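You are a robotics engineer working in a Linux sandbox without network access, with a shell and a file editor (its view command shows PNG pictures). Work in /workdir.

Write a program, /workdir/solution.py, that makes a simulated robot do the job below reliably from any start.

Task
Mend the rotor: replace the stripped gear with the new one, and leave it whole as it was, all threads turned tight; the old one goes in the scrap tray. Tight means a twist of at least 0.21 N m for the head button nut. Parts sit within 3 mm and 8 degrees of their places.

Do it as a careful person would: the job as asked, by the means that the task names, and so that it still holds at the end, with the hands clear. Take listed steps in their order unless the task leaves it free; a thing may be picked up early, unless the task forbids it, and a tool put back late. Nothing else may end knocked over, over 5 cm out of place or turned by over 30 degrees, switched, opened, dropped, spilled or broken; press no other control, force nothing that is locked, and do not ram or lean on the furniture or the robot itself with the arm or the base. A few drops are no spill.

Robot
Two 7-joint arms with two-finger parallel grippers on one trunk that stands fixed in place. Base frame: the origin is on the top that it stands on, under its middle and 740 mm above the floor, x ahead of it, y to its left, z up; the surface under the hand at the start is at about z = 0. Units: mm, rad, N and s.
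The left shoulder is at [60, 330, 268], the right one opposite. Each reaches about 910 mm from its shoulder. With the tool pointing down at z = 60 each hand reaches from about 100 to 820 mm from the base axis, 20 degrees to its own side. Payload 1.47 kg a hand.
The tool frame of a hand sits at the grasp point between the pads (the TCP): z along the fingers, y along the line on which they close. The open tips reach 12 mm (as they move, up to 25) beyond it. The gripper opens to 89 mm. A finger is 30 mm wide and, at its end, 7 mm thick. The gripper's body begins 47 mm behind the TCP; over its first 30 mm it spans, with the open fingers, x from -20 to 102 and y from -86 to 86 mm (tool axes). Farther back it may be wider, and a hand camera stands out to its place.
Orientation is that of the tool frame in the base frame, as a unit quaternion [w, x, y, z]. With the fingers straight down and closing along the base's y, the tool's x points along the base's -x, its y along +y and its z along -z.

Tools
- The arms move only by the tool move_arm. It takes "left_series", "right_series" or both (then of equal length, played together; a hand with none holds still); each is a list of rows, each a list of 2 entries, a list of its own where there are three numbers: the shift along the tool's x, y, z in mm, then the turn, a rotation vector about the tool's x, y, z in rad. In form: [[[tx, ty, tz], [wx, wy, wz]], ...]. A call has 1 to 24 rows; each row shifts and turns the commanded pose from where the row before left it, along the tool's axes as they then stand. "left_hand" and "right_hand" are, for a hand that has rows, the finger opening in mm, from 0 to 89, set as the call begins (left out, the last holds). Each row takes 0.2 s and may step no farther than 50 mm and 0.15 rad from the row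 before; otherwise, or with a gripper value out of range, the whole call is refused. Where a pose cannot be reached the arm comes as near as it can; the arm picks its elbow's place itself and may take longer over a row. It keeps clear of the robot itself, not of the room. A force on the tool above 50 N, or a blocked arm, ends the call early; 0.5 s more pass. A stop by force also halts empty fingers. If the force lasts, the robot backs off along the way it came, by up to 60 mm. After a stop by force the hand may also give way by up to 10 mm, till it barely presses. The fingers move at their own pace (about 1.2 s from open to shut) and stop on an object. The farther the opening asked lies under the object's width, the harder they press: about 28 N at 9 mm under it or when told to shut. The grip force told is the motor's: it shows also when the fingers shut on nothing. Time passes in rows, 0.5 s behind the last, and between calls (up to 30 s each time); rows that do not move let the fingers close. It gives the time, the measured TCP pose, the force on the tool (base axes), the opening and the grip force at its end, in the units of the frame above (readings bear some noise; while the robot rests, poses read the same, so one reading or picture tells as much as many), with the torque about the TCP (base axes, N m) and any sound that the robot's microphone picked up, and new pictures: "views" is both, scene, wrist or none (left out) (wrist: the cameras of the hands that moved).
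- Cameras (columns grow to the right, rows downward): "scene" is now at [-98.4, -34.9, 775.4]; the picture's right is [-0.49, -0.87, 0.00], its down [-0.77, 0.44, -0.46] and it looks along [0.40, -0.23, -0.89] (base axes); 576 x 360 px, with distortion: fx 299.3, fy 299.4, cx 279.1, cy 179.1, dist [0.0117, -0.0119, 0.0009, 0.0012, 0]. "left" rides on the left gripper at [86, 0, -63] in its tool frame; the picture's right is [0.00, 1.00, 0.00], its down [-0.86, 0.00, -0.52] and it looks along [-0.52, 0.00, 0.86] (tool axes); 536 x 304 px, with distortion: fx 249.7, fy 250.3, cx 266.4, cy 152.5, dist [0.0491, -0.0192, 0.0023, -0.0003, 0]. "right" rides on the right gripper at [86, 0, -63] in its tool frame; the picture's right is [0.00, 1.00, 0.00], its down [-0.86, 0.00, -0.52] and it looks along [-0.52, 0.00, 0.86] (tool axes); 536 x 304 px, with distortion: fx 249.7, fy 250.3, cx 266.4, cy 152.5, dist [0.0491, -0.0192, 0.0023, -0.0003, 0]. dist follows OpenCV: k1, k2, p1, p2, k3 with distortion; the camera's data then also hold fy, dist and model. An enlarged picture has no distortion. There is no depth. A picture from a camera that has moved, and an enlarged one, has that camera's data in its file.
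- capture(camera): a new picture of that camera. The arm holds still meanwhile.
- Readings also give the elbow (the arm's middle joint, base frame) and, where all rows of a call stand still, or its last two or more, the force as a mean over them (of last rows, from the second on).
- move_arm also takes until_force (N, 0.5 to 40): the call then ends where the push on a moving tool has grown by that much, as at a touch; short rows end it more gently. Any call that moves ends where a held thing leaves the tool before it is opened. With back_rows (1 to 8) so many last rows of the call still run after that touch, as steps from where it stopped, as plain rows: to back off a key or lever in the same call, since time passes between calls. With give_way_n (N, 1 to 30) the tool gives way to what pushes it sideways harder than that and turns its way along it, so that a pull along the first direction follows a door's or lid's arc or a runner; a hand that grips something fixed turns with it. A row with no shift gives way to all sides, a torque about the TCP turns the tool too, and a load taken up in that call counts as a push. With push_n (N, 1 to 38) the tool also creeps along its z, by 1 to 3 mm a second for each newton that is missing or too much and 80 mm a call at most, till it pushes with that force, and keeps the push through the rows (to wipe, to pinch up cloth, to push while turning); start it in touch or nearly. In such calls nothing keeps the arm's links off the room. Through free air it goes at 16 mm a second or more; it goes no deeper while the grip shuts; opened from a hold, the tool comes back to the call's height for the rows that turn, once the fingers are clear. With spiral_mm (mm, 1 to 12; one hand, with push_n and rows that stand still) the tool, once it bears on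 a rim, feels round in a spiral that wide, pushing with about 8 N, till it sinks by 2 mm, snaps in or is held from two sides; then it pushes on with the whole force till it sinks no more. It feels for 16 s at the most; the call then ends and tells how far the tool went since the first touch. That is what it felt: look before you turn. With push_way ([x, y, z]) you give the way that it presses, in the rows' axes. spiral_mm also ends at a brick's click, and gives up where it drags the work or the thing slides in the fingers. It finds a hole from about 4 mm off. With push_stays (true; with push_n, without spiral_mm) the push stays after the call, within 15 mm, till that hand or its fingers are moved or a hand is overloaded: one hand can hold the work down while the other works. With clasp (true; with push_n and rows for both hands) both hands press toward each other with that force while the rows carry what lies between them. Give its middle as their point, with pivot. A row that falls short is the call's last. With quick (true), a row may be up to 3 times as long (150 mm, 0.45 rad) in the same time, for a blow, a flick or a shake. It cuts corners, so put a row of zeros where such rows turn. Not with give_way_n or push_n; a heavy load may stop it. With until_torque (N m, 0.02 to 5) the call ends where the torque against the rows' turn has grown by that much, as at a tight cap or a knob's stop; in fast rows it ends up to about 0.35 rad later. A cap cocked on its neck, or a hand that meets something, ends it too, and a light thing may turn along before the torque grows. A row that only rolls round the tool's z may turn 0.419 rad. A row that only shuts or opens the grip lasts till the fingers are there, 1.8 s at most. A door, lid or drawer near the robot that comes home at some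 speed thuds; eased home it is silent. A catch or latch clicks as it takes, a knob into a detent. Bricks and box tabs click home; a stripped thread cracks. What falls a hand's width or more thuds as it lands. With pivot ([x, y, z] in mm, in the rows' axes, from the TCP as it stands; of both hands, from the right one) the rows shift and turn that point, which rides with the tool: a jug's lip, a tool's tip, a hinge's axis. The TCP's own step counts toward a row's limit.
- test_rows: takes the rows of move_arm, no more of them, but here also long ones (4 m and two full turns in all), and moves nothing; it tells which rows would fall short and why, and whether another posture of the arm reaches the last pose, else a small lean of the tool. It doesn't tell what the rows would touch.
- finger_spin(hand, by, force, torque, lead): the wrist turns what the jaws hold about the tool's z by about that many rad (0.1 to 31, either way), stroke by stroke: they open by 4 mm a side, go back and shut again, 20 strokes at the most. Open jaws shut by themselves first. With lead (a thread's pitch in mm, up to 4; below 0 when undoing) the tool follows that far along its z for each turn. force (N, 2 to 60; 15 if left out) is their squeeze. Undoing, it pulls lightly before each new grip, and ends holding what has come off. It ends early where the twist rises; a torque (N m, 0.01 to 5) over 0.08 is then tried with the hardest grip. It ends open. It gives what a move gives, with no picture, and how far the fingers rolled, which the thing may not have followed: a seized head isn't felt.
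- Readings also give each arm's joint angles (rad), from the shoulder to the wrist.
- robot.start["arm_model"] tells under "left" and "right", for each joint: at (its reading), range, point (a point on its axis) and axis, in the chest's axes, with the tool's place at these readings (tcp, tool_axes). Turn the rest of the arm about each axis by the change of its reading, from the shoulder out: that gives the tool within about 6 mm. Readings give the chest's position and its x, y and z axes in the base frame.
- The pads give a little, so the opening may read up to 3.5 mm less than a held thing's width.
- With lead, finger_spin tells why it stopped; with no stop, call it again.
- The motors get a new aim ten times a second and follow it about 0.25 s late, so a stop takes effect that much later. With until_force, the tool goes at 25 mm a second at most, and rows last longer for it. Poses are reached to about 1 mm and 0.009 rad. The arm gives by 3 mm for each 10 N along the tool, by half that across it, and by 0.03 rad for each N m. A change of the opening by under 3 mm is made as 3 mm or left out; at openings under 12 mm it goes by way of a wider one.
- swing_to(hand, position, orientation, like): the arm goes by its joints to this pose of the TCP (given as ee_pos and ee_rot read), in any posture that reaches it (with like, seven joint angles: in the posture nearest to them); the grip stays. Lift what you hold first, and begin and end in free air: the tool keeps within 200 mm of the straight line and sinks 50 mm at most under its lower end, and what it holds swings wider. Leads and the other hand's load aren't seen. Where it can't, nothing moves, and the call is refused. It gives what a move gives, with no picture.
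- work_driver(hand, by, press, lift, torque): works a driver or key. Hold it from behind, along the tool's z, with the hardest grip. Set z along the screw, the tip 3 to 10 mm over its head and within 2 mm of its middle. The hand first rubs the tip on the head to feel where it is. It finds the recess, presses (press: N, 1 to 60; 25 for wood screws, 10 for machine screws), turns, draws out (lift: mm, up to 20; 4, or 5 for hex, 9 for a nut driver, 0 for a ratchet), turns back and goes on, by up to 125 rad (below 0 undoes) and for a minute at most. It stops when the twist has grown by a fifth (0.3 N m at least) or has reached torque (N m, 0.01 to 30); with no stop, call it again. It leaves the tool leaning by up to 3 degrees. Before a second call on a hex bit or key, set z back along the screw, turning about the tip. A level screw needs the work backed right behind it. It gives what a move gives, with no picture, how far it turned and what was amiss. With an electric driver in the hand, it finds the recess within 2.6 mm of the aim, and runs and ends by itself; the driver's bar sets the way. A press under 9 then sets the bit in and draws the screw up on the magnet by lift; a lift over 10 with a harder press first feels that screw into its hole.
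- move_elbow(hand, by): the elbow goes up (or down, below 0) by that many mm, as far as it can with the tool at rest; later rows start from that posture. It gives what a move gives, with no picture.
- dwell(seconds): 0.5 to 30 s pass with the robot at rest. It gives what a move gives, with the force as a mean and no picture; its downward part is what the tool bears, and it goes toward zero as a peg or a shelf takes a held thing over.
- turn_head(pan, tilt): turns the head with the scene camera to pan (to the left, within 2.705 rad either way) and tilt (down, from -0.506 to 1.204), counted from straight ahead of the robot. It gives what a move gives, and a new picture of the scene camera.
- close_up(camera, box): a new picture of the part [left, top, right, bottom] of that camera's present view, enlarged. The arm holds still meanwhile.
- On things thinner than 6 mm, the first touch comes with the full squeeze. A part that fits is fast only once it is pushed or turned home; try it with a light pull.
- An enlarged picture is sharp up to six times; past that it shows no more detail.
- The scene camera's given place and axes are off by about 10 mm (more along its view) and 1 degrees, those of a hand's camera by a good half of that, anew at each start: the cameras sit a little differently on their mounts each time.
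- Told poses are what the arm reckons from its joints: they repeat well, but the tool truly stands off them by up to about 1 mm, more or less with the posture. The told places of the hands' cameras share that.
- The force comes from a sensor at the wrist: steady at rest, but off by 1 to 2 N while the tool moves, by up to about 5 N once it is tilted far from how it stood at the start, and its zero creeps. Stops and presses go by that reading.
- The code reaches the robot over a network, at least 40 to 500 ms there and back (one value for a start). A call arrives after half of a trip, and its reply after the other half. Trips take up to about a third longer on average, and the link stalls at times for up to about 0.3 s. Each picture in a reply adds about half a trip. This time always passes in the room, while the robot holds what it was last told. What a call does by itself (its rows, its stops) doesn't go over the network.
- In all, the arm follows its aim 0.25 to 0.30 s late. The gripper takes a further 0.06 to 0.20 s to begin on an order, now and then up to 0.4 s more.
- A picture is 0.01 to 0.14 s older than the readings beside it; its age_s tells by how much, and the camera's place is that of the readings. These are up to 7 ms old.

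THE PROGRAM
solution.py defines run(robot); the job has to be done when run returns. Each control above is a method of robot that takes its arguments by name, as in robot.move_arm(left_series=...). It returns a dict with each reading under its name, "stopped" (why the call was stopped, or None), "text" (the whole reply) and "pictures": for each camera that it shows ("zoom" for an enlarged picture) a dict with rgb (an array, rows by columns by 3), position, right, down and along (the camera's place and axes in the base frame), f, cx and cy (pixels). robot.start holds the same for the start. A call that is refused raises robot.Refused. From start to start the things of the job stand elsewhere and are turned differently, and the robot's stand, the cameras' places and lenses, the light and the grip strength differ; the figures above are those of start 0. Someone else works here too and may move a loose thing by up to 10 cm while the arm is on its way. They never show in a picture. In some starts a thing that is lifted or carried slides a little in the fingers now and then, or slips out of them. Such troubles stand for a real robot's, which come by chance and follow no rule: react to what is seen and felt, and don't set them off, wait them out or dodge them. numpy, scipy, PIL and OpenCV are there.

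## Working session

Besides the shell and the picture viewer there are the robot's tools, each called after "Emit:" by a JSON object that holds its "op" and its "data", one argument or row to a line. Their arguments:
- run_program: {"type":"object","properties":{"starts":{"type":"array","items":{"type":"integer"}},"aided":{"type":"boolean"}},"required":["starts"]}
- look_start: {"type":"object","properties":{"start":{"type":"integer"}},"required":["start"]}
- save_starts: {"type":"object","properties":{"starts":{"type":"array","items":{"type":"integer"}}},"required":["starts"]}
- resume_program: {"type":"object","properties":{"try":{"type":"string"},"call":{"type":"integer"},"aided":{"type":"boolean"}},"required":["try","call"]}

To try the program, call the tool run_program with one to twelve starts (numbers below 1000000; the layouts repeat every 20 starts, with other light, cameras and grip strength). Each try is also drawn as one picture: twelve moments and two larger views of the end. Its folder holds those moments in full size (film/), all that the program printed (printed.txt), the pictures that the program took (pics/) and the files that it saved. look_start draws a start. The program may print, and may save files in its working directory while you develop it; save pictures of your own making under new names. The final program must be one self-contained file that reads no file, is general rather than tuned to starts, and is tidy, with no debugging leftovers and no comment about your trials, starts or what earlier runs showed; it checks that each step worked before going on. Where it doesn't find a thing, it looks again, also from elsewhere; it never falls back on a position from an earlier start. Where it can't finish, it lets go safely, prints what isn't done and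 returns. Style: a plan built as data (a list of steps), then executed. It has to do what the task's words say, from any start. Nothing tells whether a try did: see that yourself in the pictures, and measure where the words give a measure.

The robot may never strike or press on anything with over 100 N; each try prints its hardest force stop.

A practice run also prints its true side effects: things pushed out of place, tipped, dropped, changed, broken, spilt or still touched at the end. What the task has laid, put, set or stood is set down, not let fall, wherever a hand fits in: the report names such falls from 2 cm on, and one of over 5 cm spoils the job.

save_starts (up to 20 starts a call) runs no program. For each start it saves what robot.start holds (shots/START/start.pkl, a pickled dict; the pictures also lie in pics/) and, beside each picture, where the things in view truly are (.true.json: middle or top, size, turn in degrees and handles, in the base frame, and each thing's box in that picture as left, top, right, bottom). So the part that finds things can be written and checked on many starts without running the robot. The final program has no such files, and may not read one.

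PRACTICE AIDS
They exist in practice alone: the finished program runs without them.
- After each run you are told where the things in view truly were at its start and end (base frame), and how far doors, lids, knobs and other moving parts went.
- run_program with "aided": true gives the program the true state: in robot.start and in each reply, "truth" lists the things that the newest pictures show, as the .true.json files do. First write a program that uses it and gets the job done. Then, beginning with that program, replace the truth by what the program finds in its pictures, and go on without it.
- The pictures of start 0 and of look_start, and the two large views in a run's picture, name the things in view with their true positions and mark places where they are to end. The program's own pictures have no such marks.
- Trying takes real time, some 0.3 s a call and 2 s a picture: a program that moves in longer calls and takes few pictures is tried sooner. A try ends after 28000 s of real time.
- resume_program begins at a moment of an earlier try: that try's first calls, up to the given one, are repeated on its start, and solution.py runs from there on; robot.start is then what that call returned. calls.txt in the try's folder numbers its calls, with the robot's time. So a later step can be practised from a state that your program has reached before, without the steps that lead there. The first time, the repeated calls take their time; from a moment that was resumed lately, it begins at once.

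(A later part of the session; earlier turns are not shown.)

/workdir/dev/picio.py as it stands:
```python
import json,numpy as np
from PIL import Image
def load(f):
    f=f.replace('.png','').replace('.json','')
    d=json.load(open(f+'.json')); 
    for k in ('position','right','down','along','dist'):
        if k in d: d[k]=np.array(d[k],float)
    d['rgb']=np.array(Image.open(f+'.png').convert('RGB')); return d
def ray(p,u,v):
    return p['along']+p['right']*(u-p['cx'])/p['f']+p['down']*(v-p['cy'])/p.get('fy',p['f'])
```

```bash
cd /workdir && cat src/f3_job.py
```

```text
# ---------------------------------------------------------------- the job

PITCH = 0.8
STROKE = 4.0
LEAD = PITCH * STROKE / (2 * np.pi)
THREAD = 5.0  # how far above its seat the nut rests before it is turned
TIGHT = 0.21
TIGHTEN_TO = 0.30
TRIES = 12


class Job(Handler):
    """The steps. Each can be begun again from wherever its part has got to."""

    def __init__(self, robot):
        super().__init__(robot)
        self.idle = Arm(robot, "left")

    def get_ready(self):
        idle, aside = self.idle, np.array([250.0, 540.0, 420.0])
        idle.move(at_height(idle.aim, max(idle.aim[2, 3], 400)))
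        idle.move(frame(aside) @ pointing_down(idle.easy_heading(aside) + idle.wrist(idle.aim)))
        self.arm.unwind(self.lookout(*LOOKOUTS[0]))

    def survey(self):
        pictures = self.find_rotor(calibrate=True)
        for name in ("tray", "new gear"):
            pose = self.spot(name, pictures)
            if pose is None:
                self.search_for(name)
            else:
                self.loose[name] = pose
        board = SHAPES["board"]
        self.board = best_of(board, likely_places(board, np.pi, [0], pictures, []), pictures, self.in_view())
        if self.board is None:
            raise Trouble("the board is nowhere to be seen")
        self.clutter = clutter_in(pictures, self.board, self.things())

    def nut_tool(self, rise, wrist):
        """The tool's pose on the nut, rise above its seat, with the wrist turned so far."""
        place = self.seat("nut")[:3, 3] + rise * UP
        return upright(*place, self.arm.easy_heading(place) + wrist) @ GRASPS["nut"][0].tools[0]

    def grip_nut(self, rise, wrist):
        """Take a fresh grip on the nut, coming down to it first if the hand is elsewhere."""
        grasp = GRASPS["nut"][0]
        if distance(self.arm.pose, self.nut_tool(rise, wrist)) > 12:
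            self.over_mast("nut", inverse(self.seat("nut")) @ self.nut_tool(0, wrist), gap=grasp.width + WIDE)
            self.reach_down("nut", self.nut_tool(rise, wrist))
        else:
            self.arm.grip(grasp.width + 10)
            self.arm.roll(self.arm.wrist(self.arm.pose) - wrist)
            self.arm.move(self.nut_tool(rise, wrist))
        self.close_on("nut", grasp, fixed=True)

    def nut_lifts(self):
        return not self.arm.feel(raised(self.arm.aim, 6), 4)

    def nut_rise(self):
        return min(self.stack["nut"][2, 3] - SEATS["nut"], THREAD)

    def unscrew(self, name):
        if name not in self.stack:
            return
        for stroke in range(20):
            rise = min(self.nut_rise() + stroke * LEAD, THREAD)
            self.grip_nut(rise, -STROKE / 2)
            self.arm.roll(-STROKE, -LEAD)
            if rise > 3 and self.nut_lifts() and self.arm.squeezing:
                self.held, self.hold = name, inverse(self.grasp.tools[0])
                del self.stack[name]
                return
        raise Trouble("the nut does not come off")

    def scrap(self, name):
        if not self.held:
            self.locate("tray")
        self.get_hold(name)
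        room, tool = self.room("tray"), inverse(self.hold)
        hand = carry(tool, hand_points(self.grasp.width + WIDE))
        places = [turned(raised(self.loose["tray"], TRAY_FLOOR), turn) for turn in np.arange(24) * np.pi / 12]
        places = [pose for pose in places if self.arm.strain(pose @ tool) < 1]
        if not places:
            raise Trouble("the tray is out of reach")
        merits = [min(room.around(carry(pose, hand)), 20) - abs(self.arm.wrist(pose @ tool)) for pose in places]
        self.set_down(places[np.argmax(merits)])
        if not self.scrapped(name):
            raise Trouble(f"the {name} is not in the tray")

    def scrapped(self, name):
        self.locate("tray")
        self.locate(name)
        return distance(self.loose[name], self.loose["tray"]) < 25 and lean_of(self.loose[name]) < 0.1

    def mount(self, name):
        self.take_properly(name)
        self.slide_on(name)
        if name == "new gear" and self.check_hold() and abs(yaw_between(self.carried(), self.stand)) > 0.04:
            self.arm.feel(raised(self.seat(name), self.above_seat() + 2) @ inverse(self.hold), 8)
            self.sink(name, 0)
        self.let_go()
        self.stack[name] = frame(SEATS[name] * UP)
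        self.arm.move(raised(self.arm.aim, 20), step=10)
        self.arm.rise()
        if not self.sits_right(name):
            if not self.find_on_mast(name) or not self.on_its_seat(name, self.stand @ self.stack[name]):
                raise Trouble(f"the {name} does not sit right")

    def start_thread(self, name):
        """Set the nut on the mast and turn it until it holds."""
        if name in self.stack:
            self.unscrew(name)
        self.take_properly(name)
        self.hold = turned(self.hold, self.arm.wrist(self.seat(name) @ inverse(self.hold)) - STROKE / 2)
        self.slide_on(name, rest=THREAD)
        for _ in range(3):
            self.arm.press([(0, 0, 0, 0, 0, STROKE / 10)] * 10, 3, until_torque=0.15)
            self.check_grip()
            if not self.nut_lifts():
                self.check_grip()
                self.held, self.stack[name] = None, frame((SEATS[name] + THREAD - LEAD) * UP)
                return
            self.arm.roll(self.arm.wrist(self.arm.pose) - STROKE / 2)
            self.sink(name, THREAD)
        raise Trouble("the nut does not catch its thread")

    def screw_down(self, name):
        if name not in self.stack:
            self.start_thread(name)
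        for stroke in range(16):
            self.grip_nut(max(self.nut_rise() - stroke * LEAD, 0), STROKE / 2)
            if not self.arm.roll(STROKE, LEAD, until_torque=0.12):
                break
        self.let_go()
        self.arm.rise()
        if not self.find_on_mast(name):
            raise Trouble("the nut is not on the mast")
        if self.nut_rise() > 2:
            self.start_thread(name)
            raise Trouble("the nut did not run down its thread")

    def tighten(self, name):
        for wrist in (1.0, 1.25, 0.9):
            self.grip_nut(0, wrist)
            twists, most = [], 0.0
            while len(twists) < 40 and most < TIGHTEN_TO:
                self.arm.play([(0, 0, 0, 0, 0, 0.035), STILL, STILL])
                twists.append(self.arm.twist)
                most = max(most, np.sum(twists[-4:]) / 4)
            if most > TIGHT + 0.04:
                self.let_go()
                self.arm.rise()
                print(f"The nut is tight at {most:.2f} N m.")
                return
        raise Trouble("the nut does not get tight")

    def inspect(self):
        views = self.rotor_views(self.stand, ((-0.5, 0.75), (0.7, 0.75)))
        if fit(self.rotor(), self.stand, views, (3, 3, 0.5, 0, 0, 0.03))[1] < 0.4:
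            raise Trouble("the rotor does not look whole")
        if not self.scrapped("old gear"):
            self.scrap("old gear")

    def withdraw(self):
        self.arm.rise()
        self.arm.move(self.arm.within_reach(at_height(self.arm.aim, 330)), gap=89)

    def recover(self, name=None):
        """After trouble: get the hand clear, then find out afresh where things are."""
        self.arm.play([STILL] * 4)
        if self.held and not self.arm.squeezing:
            self.loose[self.held], self.held = self.carried(), None
        if self.held and distance(self.carried(), at_height(self.stand, self.carried()[2, 3])) < 20:
            self.draw_off()
        elif self.arm.squeezing and not self.held:
            self.arm.grip(self.arm.gap + NARROW)
        self.arm.rise(step=20)
        if self.board is None:
            return
        if self.held in TIPS:
            self.leave()
        if name and not self.held and not self.find_on_mast(name):
            self.identify(name)
        self.look_round()
        if name and not self.held and name not in self.stack:
            self.stand_up(name)

    def attempt(self, action, *parts):
        """Do a step, beginning it again after trouble; true if it got done."""
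        for tries in range(TRIES):
            try:
                if tries:
                    self.recover(*parts)
                getattr(self, action)(*parts)
                return True
            except (Trouble, self.arm.robot.Refused) as trouble:
                print(f"{' '.join([action, *parts])}: {trouble}")
        return False

    def give_up(self):
        """Put down what is in the fingers and take the hand away."""
        try:
            if self.held:
                self.recover()
            if self.held:
                self.set_aside(self.held)
        except (Trouble, self.arm.robot.Refused):
            self.arm.feel(at_height(self.arm.aim, 20), 3)
        if self.arm.squeezing:
            self.arm.grip(self.arm.gap + NARROW)
        self.held = None
        self.attempt("withdraw")


PLAN = [
    ("get_ready",),
    ("survey",),
    ("unscrew", "nut"),
    ("set_aside", "nut"),
    ("set_aside", "hub"),
    ("set_aside", "driver"),
    ("set_aside", "swashplate"),
    ("set_aside", "bridge"),
    ("set_aside", "collar"),
    ("scrap", "old gear"),
    ("mount", "new gear"),
    ("mount", "collar"),
    ("mount", "bridge"),
    ("mount", "swashplate"),
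    ("mount", "driver"),
    ("mount", "hub"),
    ("start_thread", "nut"),
    ("screw_down", "nut"),
    ("tighten", "nut"),
    ("inspect",),
    ("withdraw",),
]


def run(robot):
    job = Job(robot)
    for number, step in enumerate(PLAN):
        if not job.attempt(*step):
            job.give_up()
            print("Not done: " + "; ".join(" ".join(step) for step in PLAN[number:-1]) + ".")
            return
    print("The rotor is mended.")
```

```bash
cd /workdir && cat src/c_vision.py src/d_search.py
```

```text
# ---------------------------------------------------------------- pictures

def ramp(value, low, high):
    return np.clip((value - low) / (high - low), 0, 1)


SHADES = {
    "red": lambda r, g, b: ramp((r - g) / (r + 12), 0.3, 0.56),
    "teal": lambda r, g, b: ramp((np.minimum(g, 2 * g - b) - r) / (g + 12), 0.15, 0.45),
    "blue": lambda r, g, b: ramp((b - np.maximum(r, g)) / (b + 12), 0.1, 0.32),
    "brass": lambda r, g, b: ramp((g - b) / (g + 12), 0.3, 0.54),
    "tan": lambda r, g, b: ramp((g - b) / (g + 12), 0.12, 0.4) * (1 - SHADES["red"](r, g, b)),
    "grey": lambda r, g, b: 1 - ramp((np.maximum(r, g) - b) / (g + 12), 0.12, 0.32),
    "dark": lambda r, g, b: np.clip(np.log(100 / (g + 1)) / 0.47, -0.3, 2.0),
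    "black": lambda r, g, b: 1 - ramp(r, 45, 85),
    "white": lambda r, g, b: np.clip(np.log((np.minimum(g, b) + 1) / 100) / 0.47, -0.8, 1.3),
}
ALIKE = {"white": ["white", "plain", "steel"], "brass": ["brass", "tan"], "tan": ["brass", "tan"]}


class Lens:
    """What is learnt about the hand camera: its colour cast and how it sits on its mount."""

    def __init__(self):
        self.gains = np.ones(3)
        self.mount = np.zeros(6)

    def balance(self, rgb):
        """Scale the colours so that the grey board reads 100 in each."""
        rows, columns = rgb.shape[:2]
        pixels = cv2.blur(rgb, (3, 3))[rows // 5:rows * 2 // 3, columns // 6:-columns // 6].reshape(-1, 3) + 1.0
        warmth = np.log(pixels[:, 0] / pixels[:, 2])
        grey = np.median(pixels[np.abs(warmth) < np.percentile(np.abs(warmth), 50)], axis=0)
        self.gains = 100 / grey


def told_pose(data):
    axes = np.array([data["right"], data["down"], data["along"]]).T
    return frame(data["position"], Rotation.from_matrix(axes).as_rotvec())


class Picture:
    def __init__(self, data, tool, gap, lens):
        self.lens, self.tool, self.gap = lens, tool, gap
        self.load = []  # the solids of a held part, which hide what lies behind them
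        self.rgb = cv2.GaussianBlur(data["rgb"].astype(np.float32), (0, 0), 0.6)
        self.focal, self.centre = data["f"], np.array([data["cx"], data["cy"]]) - 0.5
        self.size = np.array(self.rgb.shape[1::-1])
        self.told = told_pose(data)
        self.shades = {}

    def camera(self, mount=None):
        mount = self.lens.mount if mount is None else mount
        axes, pose = self.tool[:3, :3], self.told.copy()
        pose[:3, 3] += axes @ mount[:3]
        pose[:3, :3] = frame(turn=axes @ mount[3:])[:3, :3] @ pose[:3, :3]
        return pose

    def project(self, points, mount=None):
        local = carry(inverse(self.camera(mount)), points)
        return self.centre + self.focal * local[..., :2] / np.maximum(local[..., 2:], 1.0)

    def shows(self, pixels, border=2):
        return ((pixels > border) & (pixels < self.size - 1 - border)).all(-1)

    def colours(self):
        return self.rgb * self.lens.gains

    def shade(self, colour):
        if colour not in self.shades:
            self.shades[colour] = SHADES[colour](*self.colours().transpose(2, 0, 1))
        return self.shades[colour]

    def read(self, image, pixels):
        return map_coordinates(image, [pixels[..., 1], pixels[..., 0]], order=1, mode="nearest")

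    def first_met(self, pixels, scene):
        """For each pixel, the number of the nearest solid in a list of (solid, pose); -1 for none."""
        camera = self.camera()
        rays = np.c_[(pixels - self.centre) / self.focal, np.ones(len(pixels))] @ camera[:3, :3].T
        nearest, met = np.full(len(pixels), np.inf), np.full(len(pixels), -1)
        for number, (solid, pose) in enumerate(scene):
            corners = self.project(carry(pose, solid.points))
            near = np.flatnonzero(((pixels >= corners.min(0)) & (pixels <= corners.max(0))).all(1))
            depth = solid.depth(carry(inverse(pose), camera[:3, 3]), rays[near] @ pose[:3, :3])
            closer = depth < nearest[near]
            nearest[near[closer]], met[near[closer]] = depth[closer], number
        return met

    def hand(self):
        spare = 1.5 if self.lens.mount.any() else 6.0
        return [(solid, self.tool) for solid in fingers(self.gap, spare)] + self.load


def placed(things):
    return [(solid, pose) for name, pose in things.items() for solid in SHAPES[name]]


# ---------------------------------------------------------------- matching shapes to pictures

def outline(picture, solids, pose, others):
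    """Points on the visible colour borders of a shape: own place, outward normal in the picture, colour."""
    scene = [(solid, pose) for solid in solids] + others + picture.hand()
    colours = np.array([solid.colour for solid, _ in scene] + ["none"])
    points, normals, owners = [], [], []
    for number, solid in enumerate(solids):
        if solid.colour not in SHADES and solid.colour not in ("hole", "steel"):
            continue
        pixels = picture.project(carry(pose, solid.points))
        ring = ConvexHull(pixels).vertices
        ring = np.append(ring, ring[0])
        sides = np.diff(pixels[ring], axis=0)
        lengths = np.linalg.norm(sides, axis=1)
        run = np.append(0, np.cumsum(lengths))
        steps = np.linspace(0, run[-1], int(np.clip(run[-1] / 4, 12, 120)), endpoint=False) + 0.5
        side = np.searchsorted(run, steps).clip(1, len(sides)) - 1
        points.append(np.stack([np.interp(steps, run, axis) for axis in solid.points[ring].T], 1))
        normals.append(sides[side][:, ::-1] * (1, -1) / lengths[side, None])
        owners.append(np.full(len(steps), number))
    points, normals, owners = np.concatenate(points), np.concatenate(normals), np.concatenate(owners)
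    pixels = picture.project(carry(pose, points))
    probes = np.concatenate([pixels + k * normals for k in (-0.4, 0.4, -2, 2)])
    met = picture.first_met(probes, scene).reshape(4, -1)
    inner, outer = colours[met[2]], colours[met[3]]
    own = np.isin(inner, list(SHADES))
    keep = (picture.shows(pixels, 4) & (met[0] == owners) & (inner == colours[owners]) & (inner != outer)
            & (outer == colours[met[1]]) & (outer != "hand")
            & (own | np.isin(outer, list(SHADES)) & (met[3] < len(solids))))
    return points[keep], np.where(own[:, None], normals, -normals)[keep], np.where(own, inner, outer)[keep]


def find_borders(picture, pixels, normals, colours, reach):
    """How far along its normal each colour really ends, in pixels; nan where no border is seen."""
    steps = np.arange(-reach - 3.0, reach + 3.1, 0.5)
    track = pixels[:, None] + steps[:, None] * normals[:, None]
    profile = np.zeros(track.shape[:2])
    for colour in set(colours):
        profile[colours == colour] = picture.read(picture.shade(colour), track[colours == colour])
    weights = np.array([[1, 2, 3, 3, 2, 0, -2, -3, -3, -2, -1]]) / 11.0
    drop = cv2.filter2D(profile, -1, weights)[:, 5:-5]
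    steps, rows = steps[5:-5], np.arange(len(drop))
    best = (drop - 0.25 * np.abs(steps) / reach)[:, 1:-1].argmax(1) + 1
    before, peak, after = (drop[rows, best + k] for k in (-1, 0, 1))
    fine = np.clip(0.5 * (after - before) / np.maximum(2 * peak - before - after, 1e-6), -1, 1)
    return np.where(peak > 0.3, steps[best] + 0.5 * fine, np.nan)


def nudged(pose, change):
    return pose @ frame(change[:3], change[3:6])


def fit(solids, guess, pictures, slack, others=(), reach=6.0, calibrate=False):
    """Fit a shape's pose to the colour borders in pictures.

    slack is how far each of the pose's six numbers may plausibly be off, in its own axes. With
    calibrate, the camera's mount is fitted too. Gives the pose and the share of borders that agree.
    """
    lens = pictures[0].lens
    slack = np.append(slack, np.array([6, 6, 6, 0.015, 0.015, 0.015]) * calibrate)
    free, state = np.flatnonzero(slack), np.append(np.zeros(6), lens.mount)
    agree = 0.0
    for share in (1, 1, 0.6, 0.4, 0.2, 0.1, 0.1):
        pose, rates, misses = nudged(guess, state), [], []
        for picture in pictures:
            points, normals, colours = outline(picture, solids, pose, list(others))
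            if len(points) < 8:
                continue
            per_mm = picture.focal / distance(picture.told, pose)
            window = max(3, int(share * reach * per_mm))
            pixels = picture.project(carry(pose, points))
            misses.append(np.stack([find_borders(picture, pixels, normals, colours, window),
                                    np.full(len(points), max(window / 4, 0.4 * per_mm)),
                                    np.full(len(points), max(1.5, 0.8 * per_mm))], 1))
            tries = [state + 1e-3 * slack * (np.arange(12) == k) for k in free]
            rates.append(np.stack([((picture.project(carry(nudged(guess, s), points), s[6:]) - pixels)
                                    * normals).sum(1) * 1e3 for s in tries], 1))
        if not misses:
            return guess, 0.0
        (miss, scale, limit), rate = np.concatenate(misses).T, np.concatenate(rates)
        seen, step = ~np.isnan(miss), np.zeros(len(free))
        miss = np.where(seen, miss, 0)
        for _ in range(4):
            weight = seen / (1 + ((miss - rate @ step) / scale) ** 2) / (3 * scale) ** 2
            step = np.linalg.solve(rate.T * weight @ rate + np.eye(len(free)),
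                                   rate.T * weight @ miss - state[free] / slack[free])
        state[free] += step * slack[free]
        lens.mount = state[6:].copy()
        agree = np.mean(seen & (np.abs(miss - rate @ step) < limit))
    return nudged(guess, state), agree


def support(solids, pose, pictures, others):
    """How many more of a shape's pixels show its colours than not; those of a small black hole count fivefold."""
    total = 0.0
    for picture in pictures:
        pixels = np.argwhere(np.ones(picture.size))
        met = picture.first_met(pixels, [(solid, pose) for solid in solids] + others + picture.hand())
        for number, solid in enumerate(solids):
            if solid.colour in SHADES:
                shade = picture.read(picture.shade(solid.colour), pixels[met == number]).clip(0, 1)
                total += (2 * shade - 1).sum() * (5 if solid.colour == "black" else 1)
    return total


def pin_turned(pose, pictures, arc=np.pi):
    """The swashplate's pose, turned by arc at most to where its steel pin is seen; None if it is not seen."""
    turns, across = np.arange(-arc, arc, 0.005), np.linspace(-3.9, 3.9, 27)
    x, y = np.meshgrid(across, np.arange(27, 45, 1.5))
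    cos, sin = np.cos(turns)[:, None, None], np.sin(turns)[:, None, None]
    points = carry(pose, np.stack([cos * x - sin * y, sin * x + cos * y, 5.5 + 0 * cos * x], -1))
    weights = np.interp(np.abs(across[1:] + across[:-1]) / 2, (1.9, 2.7), (1, -1))
    score = np.zeros(len(turns))
    for picture in pictures:
        pixels = picture.project(points)
        middle = pixels[:, :, 13].reshape(-1, 2)
        visible = picture.shows(middle) & (picture.first_met(middle, picture.hand()) < 0)
        light = picture.read(np.log(picture.rgb[..., 1] + 10), pixels) * visible.reshape(len(turns), -1, 1)
        streaks = np.sqrt(np.abs(np.median(np.diff(light), axis=1))) * weights
        score += np.minimum(streaks[:, :13].sum(1), streaks[:, 13:].sum(1)) + streaks.sum(1) / 2
    score = np.convolve(score, np.hanning(9) / 4, "same")
    return turned(pose, turns[score.argmax()]) if score.max() > 1.4 else None


# ---------------------------------------------------------------- the table from above

CELL = 2.0
CORNER = np.array([-60.0, -700.0])
GRID = np.stack(np.meshgrid(*[low + CELL * np.arange(n) for low, n in zip(CORNER, (360, 600))], indexing="ij"), -1)


def cells(points):
    index = np.rint((points[..., :2] - CORNER) / CELL).astype(int)
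    return index[..., 0].clip(0, GRID.shape[0] - 1), index[..., 1].clip(0, GRID.shape[1] - 1)


def paint(image, spots, value):
    """Fill the convex hull of spots, given as (column, row)."""
    hull = cv2.convexHull(np.rint(spots * 16).clip(-1e6, 1e6).astype(np.int32))
    return cv2.fillConvexPoly(image, hull, value, shift=4)


def from_above(pictures, image_of, z, hidden, grid=GRID):
    """An image laid onto the level z; 0 where the hand or a hidden solid is in the way."""
    total, count = np.zeros((2, *grid.shape[:2]), np.float32)
    for picture in pictures:
        covered = np.zeros(picture.rgb.shape[:2], np.float32)
        for solid, pose in hidden + picture.hand():
            paint(covered, picture.project(carry(pose, solid.points)), 1)
        pixels = picture.project(np.dstack([grid, np.full(grid.shape[:2], z)]))
        seen = picture.shows(pixels) & (picture.read(cv2.dilate(covered, np.ones((5, 5))), pixels) == 0)
        total += seen * picture.read(image_of(picture), pixels)
        count += seen
    return total / np.maximum(count, 1)


def templates(solids, period):
    """A shape seen from above: for each yaw, a filter for each colour that favours it inside and not beside."""
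    half = int(max(np.hypot(*solid.points[:, :2].T).max() for solid in solids) / CELL) + 7
    for yaw in np.arange(0, period or 0.01, min(0.17, 6 / half)):
        plan = np.zeros((2 * half + 1,) * 2, np.uint8)
        for number, solid in enumerate(solids):
            paint(plan, carry(upright(0, 0, 0, yaw), solid.points)[:, 1::-1] / CELL + half, number + 1)
        colours, filters = np.array(["none"] + [solid.colour for solid in solids])[plan], {}
        for colour in set(colours.flat) & set(SHADES):
            inside = (colours == colour).astype(np.float32)
            beside = cv2.dilate(inside, cv2.getStructuringElement(cv2.MORPH_ELLIPSE, (11, 11))) - inside
            filters[colour] = (inside / inside.sum() - beside / beside.sum()) * np.sqrt(inside.sum())
        total = sum(kernel.clip(0).sum() for kernel in filters.values())
        yield yaw, {colour: kernel / total for colour, kernel in filters.items()}


def likely_places(solids, period, levels, pictures, known, near=None):
    """The few upright poses at which a shape's colours match the pictures best, with their scores.

    Known solids of a like colour are left out of account. near is a point and a distance to keep within.
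    """
    solids = sorted(solids, key=lambda solid: solid.points[:, 2].max())
    tops = {solid.colour: solid.points[:, 2].max() - 1 for solid in solids[::-1] if solid.colour in SHADES}
    filters, grid, allowed = list(templates(solids, period)), GRID, True
    if near:
        point, span = near
        rows, columns = cells(point + (span + 90) * np.array([[-1], [1]]))
        grid = GRID[rows[0]:rows[1] + 1, columns[0]:columns[1] + 1]
        allowed = np.linalg.norm(grid - point[:2], axis=-1) < span
    found = []
    for level in levels:
        views = {}
        for colour, top in tops.items():
            hidden = [(solid, pose) for solid, pose in known if solid.colour in ALIKE.get(colour, [colour])]
            views[colour] = from_above(pictures, lambda picture: picture.shade(colour), level + top, hidden, grid)
        for yaw, kernels in filters:
            score = allowed * sum(cv2.filter2D(views[colour], -1, kernel, borderType=cv2.BORDER_CONSTANT)
                                  for colour, kernel in kernels.items())
            for _ in range(3):
                row, column = np.unravel_index(score.argmax(), score.shape)
                found.append((score[row, column], upright(*grid[row, column], level, yaw)))
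                score[max(row - 10, 0):row + 11, max(column - 10, 0):column + 11] = 0
    places = []
    for score, pose in sorted(found, key=lambda entry: -entry[0]):
        if score > 0.28 and all(distance(pose, other) > 20 or abs(yaw_between(pose, other, period)) > 2
                                for _, other in places):
            places.append((score, pose))
    return places[:3]


def fit_leaning(solids, guess, pictures, others):
    for _ in range(3):
        guess, agree = fit(solids, guess, pictures, (4, 4, 5, 0.15, 0.15, 0.1), others, reach=8)
    return guess, agree


def best_of(solids, places, pictures, others, may_lean=False):
    """The best fitting of some likely places, or None where none fits."""
    fits = [(score, *fit(solids, guess, pictures, (10, 10, 3, 0, 0, 0.2), others, reach=10)) for score, guess in places]
    if may_lean and all(agree < 0.55 for _, _, agree in fits):
        for score, guess, _ in sorted(fits, key=lambda found: -found[0] - found[2])[:2]:
            pose, agree = fit_leaning(solids, guess, pictures, others)
            fits.append((score, pose, agree - 0.1))
    fits = [(score + agree, pose) for score, pose, agree in fits if agree > 0.42]
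    return max(fits, key=lambda found: found[0], default=(0, None))[1]


def clutter_in(pictures, board, things):
    """Where on the board something coloured stands that is none of the known things."""
    def tint(picture):
        warmth = np.log((picture.rgb[..., 0] + 5) / (picture.rgb[..., 2] + 5))
        usual = (cv2.medianBlur(np.uint8(np.clip(128 + 200 * warmth, 0, 255)), 41) - 128.0) / 200
        return np.abs(warmth - usual).astype(np.float32)

    return (from_above(pictures, tint, BOARD_TOP, placed(things)) > 0.2) & (board_margin(board) > 12)


def board_margin(board):
    """For each cell, how far inside the board's edge it lies."""
    local = carry(inverse(board), np.dstack([GRID, 0 * GRID[..., 0]]))[..., :2]
    return (SHAPES["board"][0].points[:, :2].max(0) - np.abs(local)).min(-1)


# ---------------------------------------------------------------- room for the hand

def hand_points(gap):
    """Points on the underside of the fingers, the gripper and its camera, in the tool frame."""
    tip, pad = tip_reach(gap), gap / 2
    points = [(x, side * (pad + out), z) for x in np.linspace(-15, 15, 5) for side in (-1, 1)
              for out, z in ((0, tip), (7, tip), (13, tip - 15), (20, tip - 28), (27, tip - 40), (43, -47))]
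    for xs, ys, zs in (((-24, 24), 45, (-47, -110, -170)), ((62, 108), 24, (-47, -95)), ((-56, -32), 25, (-82,)),
                       ((-35, 35), 35, (-240,))):
        points += [(x, y, z) for x in np.linspace(*xs, 5) for y in np.linspace(-ys, ys, 7) for z in zs]
    return np.array(points)


def foot_points(name):
    """Points that cover a thing's underside, in its own frame."""
    plan = np.zeros((101, 101), np.uint8)
    for solid in SHAPES[name]:
        paint(plan, solid.points[:, 1::-1] / CELL + 50, 1)
    chosen = plan - cv2.erode(plan, np.ones((3, 3)))
    chosen[::2, ::2], chosen[1::2, 1::2] = 0, 0
    chosen[::4, ::4] |= plan[::4, ::4]
    return np.c_[(np.argwhere(chosen) - 50) * CELL, np.full(chosen.sum(), 2.0)]


def leaflet_height(board, x):
    """How high the plane of the leaflet, which leans back behind the board, is at x."""
    far_edge = carry(board, SHAPES["board"][0].points)[:, 0].max()
    return (x - far_edge - 8) / 0.45


class Room:
    """How far points are, sideways, from anything that reaches up to them; below 0 inside it."""

    LEVELS = np.array([3, 9.2, 20, 24, 28, 32, 36, 44, 51.3, 58, 70, 80, 88.3, 100, 120, 150, 180, 220])

    def __init__(self, scene, board, clutter):
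        heights = leaflet_height(board, GRID[..., 0]).clip(0, 270)
        heights[board_margin(board) > 0] = BOARD_TOP
        heights[clutter] = BOARD_TOP + 13
        for foot in ((60, -330), (0, 0), (60, 330)):  # the robot's own
            heights[np.linalg.norm(GRID - foot, axis=-1) < 65] = 270
        for solid, pose in scene:
            points = carry(pose, solid.points)
            cover = paint(np.zeros(heights.shape), (points[:, :2] - CORNER)[:, ::-1] / CELL, points[:, 2].max())
            heights = np.maximum(heights, cover)
        self.gaps = CELL * np.stack([distance_transform_edt(heights < level) - distance_transform_edt(heights >= level)
                                     for level in self.LEVELS])

    def around(self, points):
        level = (np.searchsorted(self.LEVELS, points[..., 2] - 1, "right") - 1).clip(0)
        return self.gaps[(level, *cells(points))].min(-1)
```

```bash
cd /workdir && ls runs | tail -14; ls runs/054_start132 | head; ls runs/054_start132/pics | wc -l; cat dev/lg.sh; cat dev/vis.py; cat dev/offl.py; cat dev/hooks.py
```

```text
052_start113
053_start114
054_start121
054_start122
054_start123
054_start124
054_start125
054_start126
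054_start127
054_start128
054_start129
054_start130
054_start131
054_start132
calls.txt
film
film.png
log.txt
p001.pkl
p002.pkl
p003.pkl
p004.pkl
p005.pkl
p006.pkl
196
#!/bin/bash
# lg.sh run from-regex nlines : compact log
awk -v p="$2" '$0~p{f=1} f' runs/$1/log.txt | grep -v '^ *pic' | grep -v '! right joints allow' | sed 's/^ *//; s/  */ /g; s/\[ /[/g; s/ \]/]/g; s/-0\. /0 /g; s/\. / /g; s/\.\]/]/g; s/move_ //; s/w\[-\?0 -\?0 -\?0\] //' | cut -c1-${4:-200} | head -${3:-60}
import sys,glob,pickle,json
sys.path.insert(0,'/workdir/dev')
DIMS={}
def D(k,v): return DIMS.setdefault(k,v)
import os
if os.path.exists('/workdir/dev/dims.json'): DIMS.update(json.load(open('/workdir/dev/dims.json')))
PIXOFF=0.0
for _f in sorted(glob.glob('/workdir/src/[a-d]_*.py')): exec(compile(open(_f).read(),_f,'exec'))
from PIL import Image
from picio import load
NAMES={'head button nut':'nut','rotor hub':'hub','swash driver':'driver','swashplate':'swashplate','bearing bridge':'bridge','shaft collar':'collar','stripped gear':'old gear','new gear':'new gear','scrap tray':'tray','mast stand':'stand'}
OFFY={'bridge':12.5,'swashplate':12}
def true_things(ts):
    ts=ts['things'] if isinstance(ts,dict) else ts; out={}
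    for t in ts:
        if t['name'] in NAMES:
            n=NAMES[t['name']]; out[n]=upright(*t['centre'][:2],t['foot_top_z'][0],np.radians(t['yaw']))@frame((0,-OFFY.get(n,0),0))
    return out
def tool_of(d):
    cam=frame(d['position']); cam[:3,:3]=Rotation.from_matrix(np.array([d['right'],d['down'],d['along']]).T).as_matrix()
    m=frame((86,0,-63)); m[:3,:3]=Rotation.from_matrix(np.array([[0,1,0],[-.856,0,-.517],[-.517,0,.856]]).T).as_matrix()
    return cam@inverse(m)
def pic_png(f,lens,gap=89):
    d=load(f)
    if 'dist' in d:
        K=np.array([[d['f'],0,d['cx']],[0,d['fy'],d['cy']],[0,0,1]]); K2=K.copy(); K2[1,1]=d['f']; d['rgb']=cv2.undistort(d['rgb'],K,d['dist'],None,K2)
    return Picture(d,tool_of(d),gap,lens)
def pic_pkl(f,lens):
    d=pickle.load(open(f,'rb')); p=Picture(d,tool_of(d),d['rep'].get('right_finger_gap',{'nut':(46,32),'hub':(40,24),'driver':(46,31),'swashp':(56,44),'bridge':(46,30),'collar':(36,21),'stripped':(42,28),'new':(42,26)}.get(f.split('/s_')[1].split('_')[0],(89,89) if 'cal' in f else (42,42))['held' in f]),lens); p.truth=true_things(d['rep']['truth']); return p
def draw(p,solids,pose,others=(),k=2,crop=True,full=False):
    im=cv2.resize(np.clip(p.rgb,0,255).astype(np.uint8),None,fx=k,fy=k,interpolation=cv2.INTER_CUBIC)
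    if full:
        for s,T in [(s,pose) for s in solids]+p.hand():
            h=cv2.convexHull(((p.project(carry(T,s.points))+.5)*k-.5).clip(-9000,9000).round().astype(np.int32)); cv2.polylines(im,[h],True,(255,0,255),1)
    pts,n,c=outline(p,solids,pose,list(others)); px=p.project(carry(pose,pts))
    if len(px):
      m=find_borders(p,px,n,c,4)
      for q,mm in zip(px,m): cv2.circle(im,tuple(((q+.5)*k-.5).round().astype(int).tolist()),1,(0,255,0) if abs(mm)<1.5 else (255,255,0) if mm==mm else (255,0,255),-1)
      if crop:
        a=p.project(carry(pose,np.concatenate([s.points for s in solids]))); lo=np.maximum(a.min(0)-12,0)*k; hi=(a.max(0)+12)*k; im=im[int(lo[1]):int(hi[1]),int(lo[0]):int(hi[0])]
    return im
def sheet(ims,f='/tmp/m.png',W=1500):
    x=y=h=0; P=[]
    for im in ims:
        if x+im.shape[1]>W: x=0;y+=h;h=0
        P.append((x,y,im)); x+=im.shape[1]+2; h=max(h,im.shape[0]+2)
    M=Image.new('RGB',(W,y+h))
    for x,y,im in P: M.paste(Image.fromarray(im),(x,y))
    M.save(f)
def rotor_solids():
    return SHAPES['stand']+[s.moved(upright(0,0,SEATS[n])) for n in SEATS if n!='new gear' for s in SHAPES[n]]
def show(T): return np.r_[T[:3,3],np.degrees(yaw_of(T)),np.degrees(lean_of(T))].round(1)
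np.set_printoptions(suppress=True,linewidth=200)
def P(run,n):
    d=pickle.load(open(f'/workdir/runs/{run}/p{n:03d}.pkl','rb')); return mkP(d)
def mkP(d):
    lens=Lens(); lens.mount=d['mount']; lens.gains=d['gains']
    p=Picture.__new__(Picture); p.lens=lens; p.tool=d['tool']; p.gap=d['gap']; p.rgb=d['rgb'].astype(np.float32); p.focal=d['focal']; p.centre=d['centre']; p.size=np.array(p.rgb.shape[1::-1]); p.told=d['told']; p.shades={}; p.load=[]
    p.truth=d['truth']; p.label=d['label']; p.state=d['state']; p.call=d['call']; p.raw=d['raw']; p.fresh=d['fresh']
    return p
def allP(run):
    out=[]
    for f in sorted(glob.glob(f'/workdir/runs/{run}/p[0-9]*.pkl')):
        p=mkP(pickle.load(open(f,'rb'))); p.n=int(f[-7:-4]); p.run=run; out.append(p)
    return out
def tag(im,t):
    im=np.ascontiguousarray(np.clip(im,0,255).astype(np.uint8)); cv2.putText(im,str(t),(3,12),0,0.42,(255,255,0),1); return im
"""offline: redo make_out on saved close views of identify"""
import sys,time; sys.path.insert(0,'/workdir/dev')
from vis import *
for _f in sorted(glob.glob('/workdir/src/[ef]*.py')): exec(compile(open(_f).read(),_f,'exec'))
def bench(p,name):
    b=Handler.__new__(Handler); b.missing={}
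    for k,v in p.state.items(): setattr(b,k,v.copy() if isinstance(v,dict) else v)
    return b
def cases(run):
    L=open(f'/workdir/runs/{run}/log.txt').read().split('\n'); name=None; out=[]; pics=[]; rough=None
    import re
    for l in L:
        m=re.match(r' *> identify (.*)',l)
        if m: name=m.group(1).strip(); first=True
        m=re.match(r' *pic (\d+)',l)
        if m: pics.append(int(m.group(1)))
        m=re.match(r' *> spot (.*?) \[ *1 +9 .*\] \(\[(.*)\],50\)',l)
        if m and m.group(1)==name: out.append((name,pics[-3:],np.array(m.group(2).split(),float),first)); first=False
    return out
def centre(lie,pose):
    pts=carry(pose,corners(SHAPES[lie])); return (pts.min(0)+pts.max(0))/2
if __name__=='__main__':
    for run in sys.argv[1:]:
        k=0
        for name,ns,rough,first in cases(run):
            k=0 if first else k+1
            if k>1: continue
            ps=[P(run,n) for n in ns]; b=bench(ps[-1],name); t=time.time()
            r=b.make_out([name,*LIES.get(name,[])],frame(rough),ps); T=ps[-1].raw.get(name)
            print(run,ns[0],name,'true',T and (T['centre'],T['yaw'],T['tilt']),'->',r and (r[0],(centre(*r)-T['centre']).round() if T else '',show(r[1])[3:]),'%.0fs'%(time.time()-t),flush=True)


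# ======================================================== DEV HOOKS (logging only)
import pickle as _pk, time as _tm, traceback as _tb
np.set_printoptions(suppress=True, linewidth=250)
_N = {'head button nut':'nut','rotor hub':'hub','swash driver':'driver','swashplate':'swashplate','bearing bridge':'bridge','shaft collar':'collar','stripped gear':'old gear','new gear':'new gear','scrap tray':'tray','mast stand':'stand','tail drive gear':'tail','rotor leaflet':'leaflet'}
_OFF = {'bridge':12.5,'swashplate':12}
class _S: truth={}; fresh=set(); n=0; t=0; depth=0; pics=0; job=None; raw={}; label=[]; cpu=_tm.process_time()
_f = open('log.txt','w',buffering=1)
def _log(*a): print(' '*_S.depth+' '.join(str(x) for x in a), file=_f)
def _show(T): return np.r_[T[:3,3],np.degrees(yaw_of(T)),np.degrees(lean_of(T))].round(1)
def _truth(rep):
    ts=rep.get('truth')
    if ts is None: return
    ts=ts['things'] if isinstance(ts,dict) else ts
    _S.fresh=set(); ch=[]
    for t in ts:
        if t['name'] in _N:
            n=_N[t['name']]; T=upright(*t['centre'][:2],t['foot_top_z'][0],np.radians(t['yaw']))@frame((0,-_OFF.get(n,0),0))
            old=_S.raw.get(n); _S.fresh.add(n)
            if old is None or np.abs(np.subtract(old['centre'],t['centre'])).max()>1.5 or abs(old['tilt']-t['tilt'])>1.5 or (n!='nut' and abs(old['yaw']-t['yaw'])>1.5):
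                ch.append(f"{n} {_show(T)[:4]} tilt {t['tilt']}"); _S.raw[n]=t
            _S.truth[n]=T
    if ch: _log('      ~', '; '.join(ch))
class _Proxy:
    def __init__(s,r): s.r=r; s.start=r.start; s.Refused=r.Refused; _truth(r.start)
    def __getattr__(s,name):
        def call(**kw):
            cpu=_tm.process_time()-_S.cpu
            try: rep=getattr(s.r,name)(**kw)
            except s.r.Refused as e: _log('REFUSED',name,e); raise
            _S.n+=1; _S.t=rep.get('time',_S.t)
            opts={k:(round(v,2) if isinstance(v,float) else v) for k,v in kw.items() if 'series' not in k and k not in('push_way','box','position','orientation','like')}
            if 'right_ee_pos' in rep and name!='close_up':
                h='left' if 'left_series' in kw else 'right'
                rows=np.array(kw.get(h+'_series',[[[0]*3]*2]))
                _log(f"#{_S.n} t{_S.t} {name[:5]}{'L' if h=='left' else ''} n{len(rows)} d{rows[:,0].sum(0).round(1)} w{rows[:,1].sum(0).round(2)} {opts or ''} p{rep[h+'_ee_pos']} F{rep[h+'_contact_force']} Mz{rep[h+'_moment'][2]} gap{rep[h+'_finger_gap']}/{rep[h+'_grasp_force']} q{np.round(rep[h+'_joint angles'],1).tolist()}".replace(', ',','), ('cpu%.1f'%cpu if cpu>1 else ''), 'STOP '+str(rep['stopped']) if rep['stopped'] else '')
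                known=('time','right joints allow','left joints allow','left_','right_','chest','head pan','truth','stopped')
                extra=[l for l in rep['text'].split('\n') if l and not l.startswith(known)]
                if extra: _log('      !',' | '.join(extra)[:400])
            else: _log(f"#{_S.n} t{_S.t} {name}", ('cpu%.1f'%cpu if cpu>1 else ''))
            _truth(rep); j=_S.job
            if j is not None and j.held and j.held in _S.fresh and 'right_ee_pos' in rep and name!='close_up':
                w,x,y,z=rep['right_ee_rot']; T=frame(rep['right_ee_pos'],Rotation.from_quat([x,y,z,w]).as_rotvec()); E=T@j.hold; G=_S.truth[j.held]
                d=T[:3,:3].T@(G[:3,3]-E[:3,3]); tl=_S.raw[j.held]['tilt']-np.degrees(lean_of(E)); dy=np.degrees(wrap(yaw_of(G)-yaw_of(E),2*np.pi if j.held=='swashplate' else PERIODS[j.held] or 1e-6))
                if np.abs(d).max()>2.4 or abs(tl)>2.4 or abs(dy)>2.4: _log('      DRIFT',j.held,d.round(1),'tilt %.0f yaw %.0f'%(tl,dy))
            _S.cpu=_tm.process_time()
            return rep
        return call
def _err(n,T):
    if ' on its' in n: b=n.split(' on its')[0]; return f"true {_S.raw[b]['centre']} {_S.raw[b]['yaw']} tilt {_S.raw[b]['tilt']}" if b in _S.raw else ''
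    if n not in _S.truth: return ''
    G=_S.truth[n]; return f"err {(T[:3,3]-G[:3,3]).round(1)} {np.degrees(wrap(yaw_of(T)-yaw_of(G),2*np.pi if n=='swashplate' else PERIODS[n] or 1e-6)):.1f}{'' if n in _S.fresh else ' (stale)'}"
def _fmt(x):
    if isinstance(x,np.ndarray): return _show(x) if x.shape==(4,4) else x.round(2) if x.size<8 else 'arr'
    if isinstance(x,(list,tuple)): return '('+','.join(str(_fmt(y)) for y in x[:4])+')'
    if isinstance(x,Grasp): return f'G{x.width}{"" if x.proper else "x"}'
    if isinstance(x,float): return round(x,2)
    if isinstance(x,(str,int,bool,np.bool_)) or x is None: return x
    return type(x).__name__
def _wrap(cls,name):
    f=getattr(cls,name)
    def g(s,*a,**k):
        _S.job=s; _log('>',name,*[_fmt(x) for x in a if not isinstance(x,list)]); _S.depth+=1; _S.label.append(name)
        try: r=f(s,*a,**k)
        except Exception as e:
            _log('RAISED',repr(e)); raise
        finally: _S.depth-=1; _S.label.pop()
        n=a[0] if a and isinstance(a[0],str) else None; more=''
        if name=='find_rotor': more=f"{_show(s.stand)} {_err('stand',s.stand)} mount {s.eye.lens.mount.round(3)}"
        elif n in s.loose and name in('locate','search_for','still_there'): more=f"{_show(s.loose[n])} {_err(n,s.loose[n])}"
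        elif name=='identify': more=' '.join(f"{k} {_show(v)} {_err(k,v)} T{_S.raw.get(n,{}).get('tilt')}" for k,v in s.loose.items() if k.startswith(n))
        elif name=='find_on_mast' and r: more=f"{_show(s.stack[n])} {_err(n,s.stand@s.stack[n])}"
        elif s.held: more=f"held {s.held} {_show(s.arm.pose@s.hold)} {_err(s.held,s.arm.pose@s.hold)}"
        if r is not None or more: _log('<',name,'' if r is None else _fmt(r),more)
        return r
    setattr(cls,name,g)
for _c in (Bench,Handler,Job):
  for _n,_v in list(vars(_c).items()):
    if callable(_v) and not _n.startswith('_') and _n not in('seat','rotor','things','in_view','room','usual_tool','overviews','sightings','above_seat','look_at','rotor_views','nut_tool','grip_nut','nut_rise','carried','attempt','check_grip','close_on','on_its_seat','serves','ranked_grasps','floor_under','load','reaches','close_views','lookout','look_from'): _wrap(_c,_n)
_take=Eye.take
def _t(s,points):
    p=_take(s,points); _S.pics+=1; j=_S.job; cpu=_tm.process_time()
    _log(f"   pic {_S.pics}")
    _pk.dump(dict(rgb=np.uint8(np.clip(p.rgb+.5,0,255)),focal=p.focal,centre=p.centre,told=p.told,tool=p.tool,gap=p.gap,mount=s.lens.mount,gains=s.lens.gains,truth=dict(_S.truth),raw=dict(_S.raw),fresh=_S.fresh,label=list(_S.label),call=_S.n,
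        state={k:getattr(j,k) for k in('stand','board','stack','loose','held','hold')}),open('p%03d.pkl'%_S.pics,'wb'))
    return p
Eye.take=_t
_fit=fit
def fit(solids,guess,pictures,*a,**k):
    pose,agree=_fit(solids,guess,pictures,*a,**k); d=inverse(guess)@pose
    _log(f"   fit {len(solids)}s/{len(pictures)}p agree {agree:.2f} d{d[:3,3].round(1)} w{np.degrees(turn_of(d)).round(1)} -> {_show(pose)}")
    return pose,agree
_sup=support
def support(solids,pose,*a):
    r=_sup(solids,pose,*a); _log('   support',[k for k,v in SHAPES.items() if v is solids],round(r),_show(pose)); return r
_run=run
def run(robot):
    try: _run(_Proxy(robot))
    except Exception:
        _log(_tb.format_exc()); print(_tb.format_exc()[-600:])
    _log('END t',_S.t); print('t',_S.t,'calls',_S.n,'pics',_S.pics)
```

```bash
cd /workdir && grep -n -B3 -A12 "still_there new gear" runs/054_start132/log.txt | sed 's/^\([0-9]*\)[-:] */\1 /' | cut -c1-190 | head -70; echo ======; grep -n -A4 "> still_there new gear" runs/054_start130/log.txt | sed 's/^\([0-9]*\)[-:] */\1 /' | cut -c1-190 | head -60
```

```text
531 ! right hand out of reach, approached as far as the arm can: row 1
532 #194 t400.1 move_ n16 d[-20.3  22.1  -4.5] w[ 0.11 -0.69  1.57] {'right_hand': 41.3} p[140.8,-62.7,240.0] F[-0.4,-0.1,0.0] Mz0.01 gap42.0/0.0 q[1.0,-0.3,0.1,2.3,0.2,1.6,0.5]  
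533 #195 t401.5 move_ n4 d[ 62.6 -11.9 134.8] w[-0.  0. -0.] {'right_hand': 41.3} p[140.2,-62.9,90.0] F[0.0,-0.4,0.4] Mz-0.02 gap42.0/0.1 q[1.0,-0.1,0.2,2.5,0.2,1.1,0.5]  
534 > still_there new gear
535 #196 t401.5 close_up 
536 pic 36
537 fit 9s/1p agree 0.78 d[1.3 0.5 0.3] w[-0.   0.  -0.3] -> [144.4 -68.3   7.3   2.3   8.4]
538 < still_there True [143.2 -68.8   6.8   2.6   8.4] err [1.2 0.2 9.8] -0.4
539 > reach_down new gear [142.2 -65.7  46.2  30.2 154.7]
540 #197 t404.3 move_ n1 d[18.9 -0.  40.6] w[ 0. -0.  0.] {'until_force': 5} p[141.9,-66.3,45.9] F[-0.4,-0.1,0.0] Mz0.01 gap42.0/0.0 q[1.0,0.0,0.2,2.6,0.2,0.9,0.4]  
541 < reach_down True 
542 > still_there new gear
543 #198 t404.3 close_up 
544 pic 37
545 fit 9s/1p agree 0.24 d[ 0.9 -0.3  0.2] w[-0.   0.  -0.4] -> [144.1 -69.1   7.1   2.2   8.4]
546 < still_there False [143.2 -68.8   6.8   2.6   8.4] err [1.2 0.2 9.8] -0.4
547 RAISED Trouble('the new gear is no longer where it was')
548 RAISED Trouble('the new gear is no longer where it was')
549 RAISED Trouble('the new gear is no longer where it was')
550 RAISED Trouble('the new gear is no longer where it was')
551 > recover new gear
552 #199 t406.0 move_ n4 d[0. 0. 0.] w[0. 0. 0.]  p[141.9,-66.2,46.0] F[-0.3,-0.1,0.2] Mz0.01 gap42.0/0.0 q[1.0,0.0,0.2,2.6,0.2,0.9,0.4]  
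553 #200 t408.6 move_ n10 d[ -81.4   15.5 -175.2] w[0. 0. 0.]  p[141.7,-65.8,239.2] F[-0.2,-0.2,-0.1] Mz0.0 gap42.0/0.0 q[1.0,-0.3,0.1,2.3,0.2,1.6,0.5]  
554 > find_on_mast new gear
 -
685 ! right hand out of reach, approached as far as the arm can: row 1
686 #237 t465.8 move_ n24 d[-13.1  28.5 -10.2] w[ 0.36 -0.53  2.57] {'right_hand': 41.3} p[140.8,-74.3,239.9] F[-0.4,-0.3,0.1] Mz-0.01 gap42.0/0.1 q[0.9,-0.8,-0.0,2.7,0.4,1.3,1.3]  
687 #238 t467.3 move_ n4 d[ 60.4   9.4 135.4] w[-0. -0.  0.] {'right_hand': 41.3} p[140.5,-74.3,91.0] F[-0.5,-0.2,0.1] Mz-0.02 gap42.0/0.0 q[1.0,-0.5,-0.0,2.9,0.6,0.7,1.0]  
688 > still_there new gear
689 #239 t467.3 close_up 
690 pic 50
691 fit 9s/1p agree 0.85 d[ 1.3 -0.6  0.3] w[0.  0.  0.4] -> [144.6 -69.7   7.6   3.    8.7]
692 < still_there True [143.4 -69.2   7.1   2.5   8.7] err [ 1.4 -0.2 10.1] -0.5
693 > reach_down new gear [142.4 -71.5  46.6 -25.7 155.7]
694 #240 t470.0 move_ n1 d[18.3 -0.  41. ] w[-0. -0. -0.] {'until_force': 5} p[142.2,-71.4,46.7] F[-0.5,-0.4,0.1] Mz-0.04 gap42.0/0.0 q[1.1,-0.2,-0.1,2.9,0.8,0.6,0.8]  
695 < reach_down True 
696 > still_there new gear
697 #241 t470.0 close_up 
698 pic 51
699 fit 9s/1p agree 0.65 d[ 1.6 -0.7  0.1] w[0.  0.  0.4] -> [145.  -69.7   7.5   3.    8.7]
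700 < still_there True [143.4 -69.2   7.1   2.5   8.7] err [ 1.4 -0.2 10.1] -0.5
701 #242 t471.8 move_ n1 d[0. 0. 0.] w[0. 0. 0.] {'right_hand': 16.3} p[142.1,-71.6,46.8] F[-0.6,-0.2,0.3] Mz-0.03 gap28.0/27.7 q[1.1,-0.2,-0.1,2.9,0.8,0.6,0.8]  
702 #243 t472.8 move_ n2 d[ -8.1  -1.3 -18.2] w[-0. -0. -0.]  p[141.9,-72.2,66.5] F[-0.4,-0.3,-0.8] Mz-0.02 gap28.0/28.0 q[1.1,-0.3,-0.1,2.9,0.7,0.6,0.9]  
703 ~ new gear [ 142.  -70.   17. -117.] tilt 9
704 DRIFT new gear [3.2 1.  9.2] tilt 0 yaw 0
705 < pick_up  held new gear [ 142.9  -70.    26.8 -117.2    8.6] err [ 0.9 -0.   9.8] -0.2
706 < get_hold  held new gear [ 142.9  -70.    26.8 -117.2    8.6] err [ 0.9 -0.   9.8] -0.2
707 > free_spot new gear
708 RAISED Trouble('there is no room for the new gear')
======
706 > still_there new gear
707 #243 t470.4 close_up 
708 pic 48
709 fit 9s/1p agree 0.87 d[ 1.   0.  -0.1] w[-0.   0.  -0.1] -> [150.1  46.4   8.1  10.3   9.6]
710 < still_there True [149.1  46.2   8.1  10.4   9.6] err [ 2.1 -0.8 10.1] 0.4
 -
714 > still_there new gear
715 #245 t473.0 close_up 
716 pic 49
717 fit 9s/1p agree 0.66 d[0.8 0.1 0.2] w[-0.  0.  0.] -> [149.8  46.4   8.4  10.4   9.6]
718 < still_there True [149.1  46.2   8.1  10.4   9.6] err [ 2.1 -0.8 10.1] 0.4
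 -
855 > still_there new gear
856 #281 t529.7 close_up 
857 pic 60
858 fit 9s/1p agree 0.26 d[-0.2 -1.   0.7] w[ 0.   0.  -1.3] -> [145.2  44.5   9.7 -48.6   0. ]
859 < still_there False [146.1  45.    9.  -47.3   0. ] err [ 0.1 -1.  11. ] -1.3
 -
999 > still_there new gear
1000 #316 t586.0 close_up 
1001 pic 71
1002 fit 9s/1p agree 0.26 d[-1.4 -1.   0.2] w[ 0.   0.  -0.7] -> [144.5  45.2   9.2 -47.9   0. ]
1003 < still_there False [146.1  44.9   9.  -47.2   0. ] err [ 0.1 -1.1 11. ] -1.2
 -
1141 > still_there new gear
1142 #350 t638.3 close_up 
1143 pic 82
1144 fit 9s/1p agree 0.41 d[-0.2 -0.   0.1] w[ 0.   0.  -1.9] -> [146.1  44.9   9.1 -49.2   0. ]
1145 < still_there True [146.2  44.8   9.  -47.3   0. ] err [ 0.2 -1.2 11. ] -1.3
 -
1149 > still_there new gear
1150 #352 t640.9 close_up 
1151 pic 83
1152 fit 9s/1p agree 0.42 d[ 0.3 -0.1 -0.1] w[0.  0.  0.4] -> [146.4  44.4   8.9 -46.9   0. ]
1153 < still_there True [146.2  44.8   9.  -47.3   0. ] err [ 0.2 -1.2 11. ] -1.3
 -
1185 > still_there new gear
1186 #362 t654.8 close_up 
1187 pic 85
1188 fit 9s/1p agree 0.88 d[-0.8  0.1 -0.1] w[ 0.   0.  -0.2] -> [204.  -39.3   8.9 -45.1   0. ]
1189 < still_there True [204.4 -39.9   9.  -45.    0. ] err [-0.6 -0.9  0. ] 0.0
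 -
1262 > still_there new gear
1263 #387 t692.4 close_up 
1264 pic 92
1265 fit 9s/1p agree 0.86 d[ 0.3  1.9 -0.3] w[0. 0. 0.] -> [205.9 -38.5   8.7 -45.2   0. ]
1266 < still_there True [204.3 -39.7   9.  -45.2   0. ] err [-0.7 -0.7  0. ] -0.2
 -
1270 > still_there new gear
1271 #389 t695.0 close_up 
1272 pic 93
1273 fit 9s/1p agree 0.89 d[ 0.4  2.  -0.3] w[0.  0.  0.1] -> [206.  -38.6   8.7 -45.1   0. ]
1274 < still_there True [204.3 -39.7   9.  -45.2   0. ] err [-0.7 -0.7  0. ] -0.2
```

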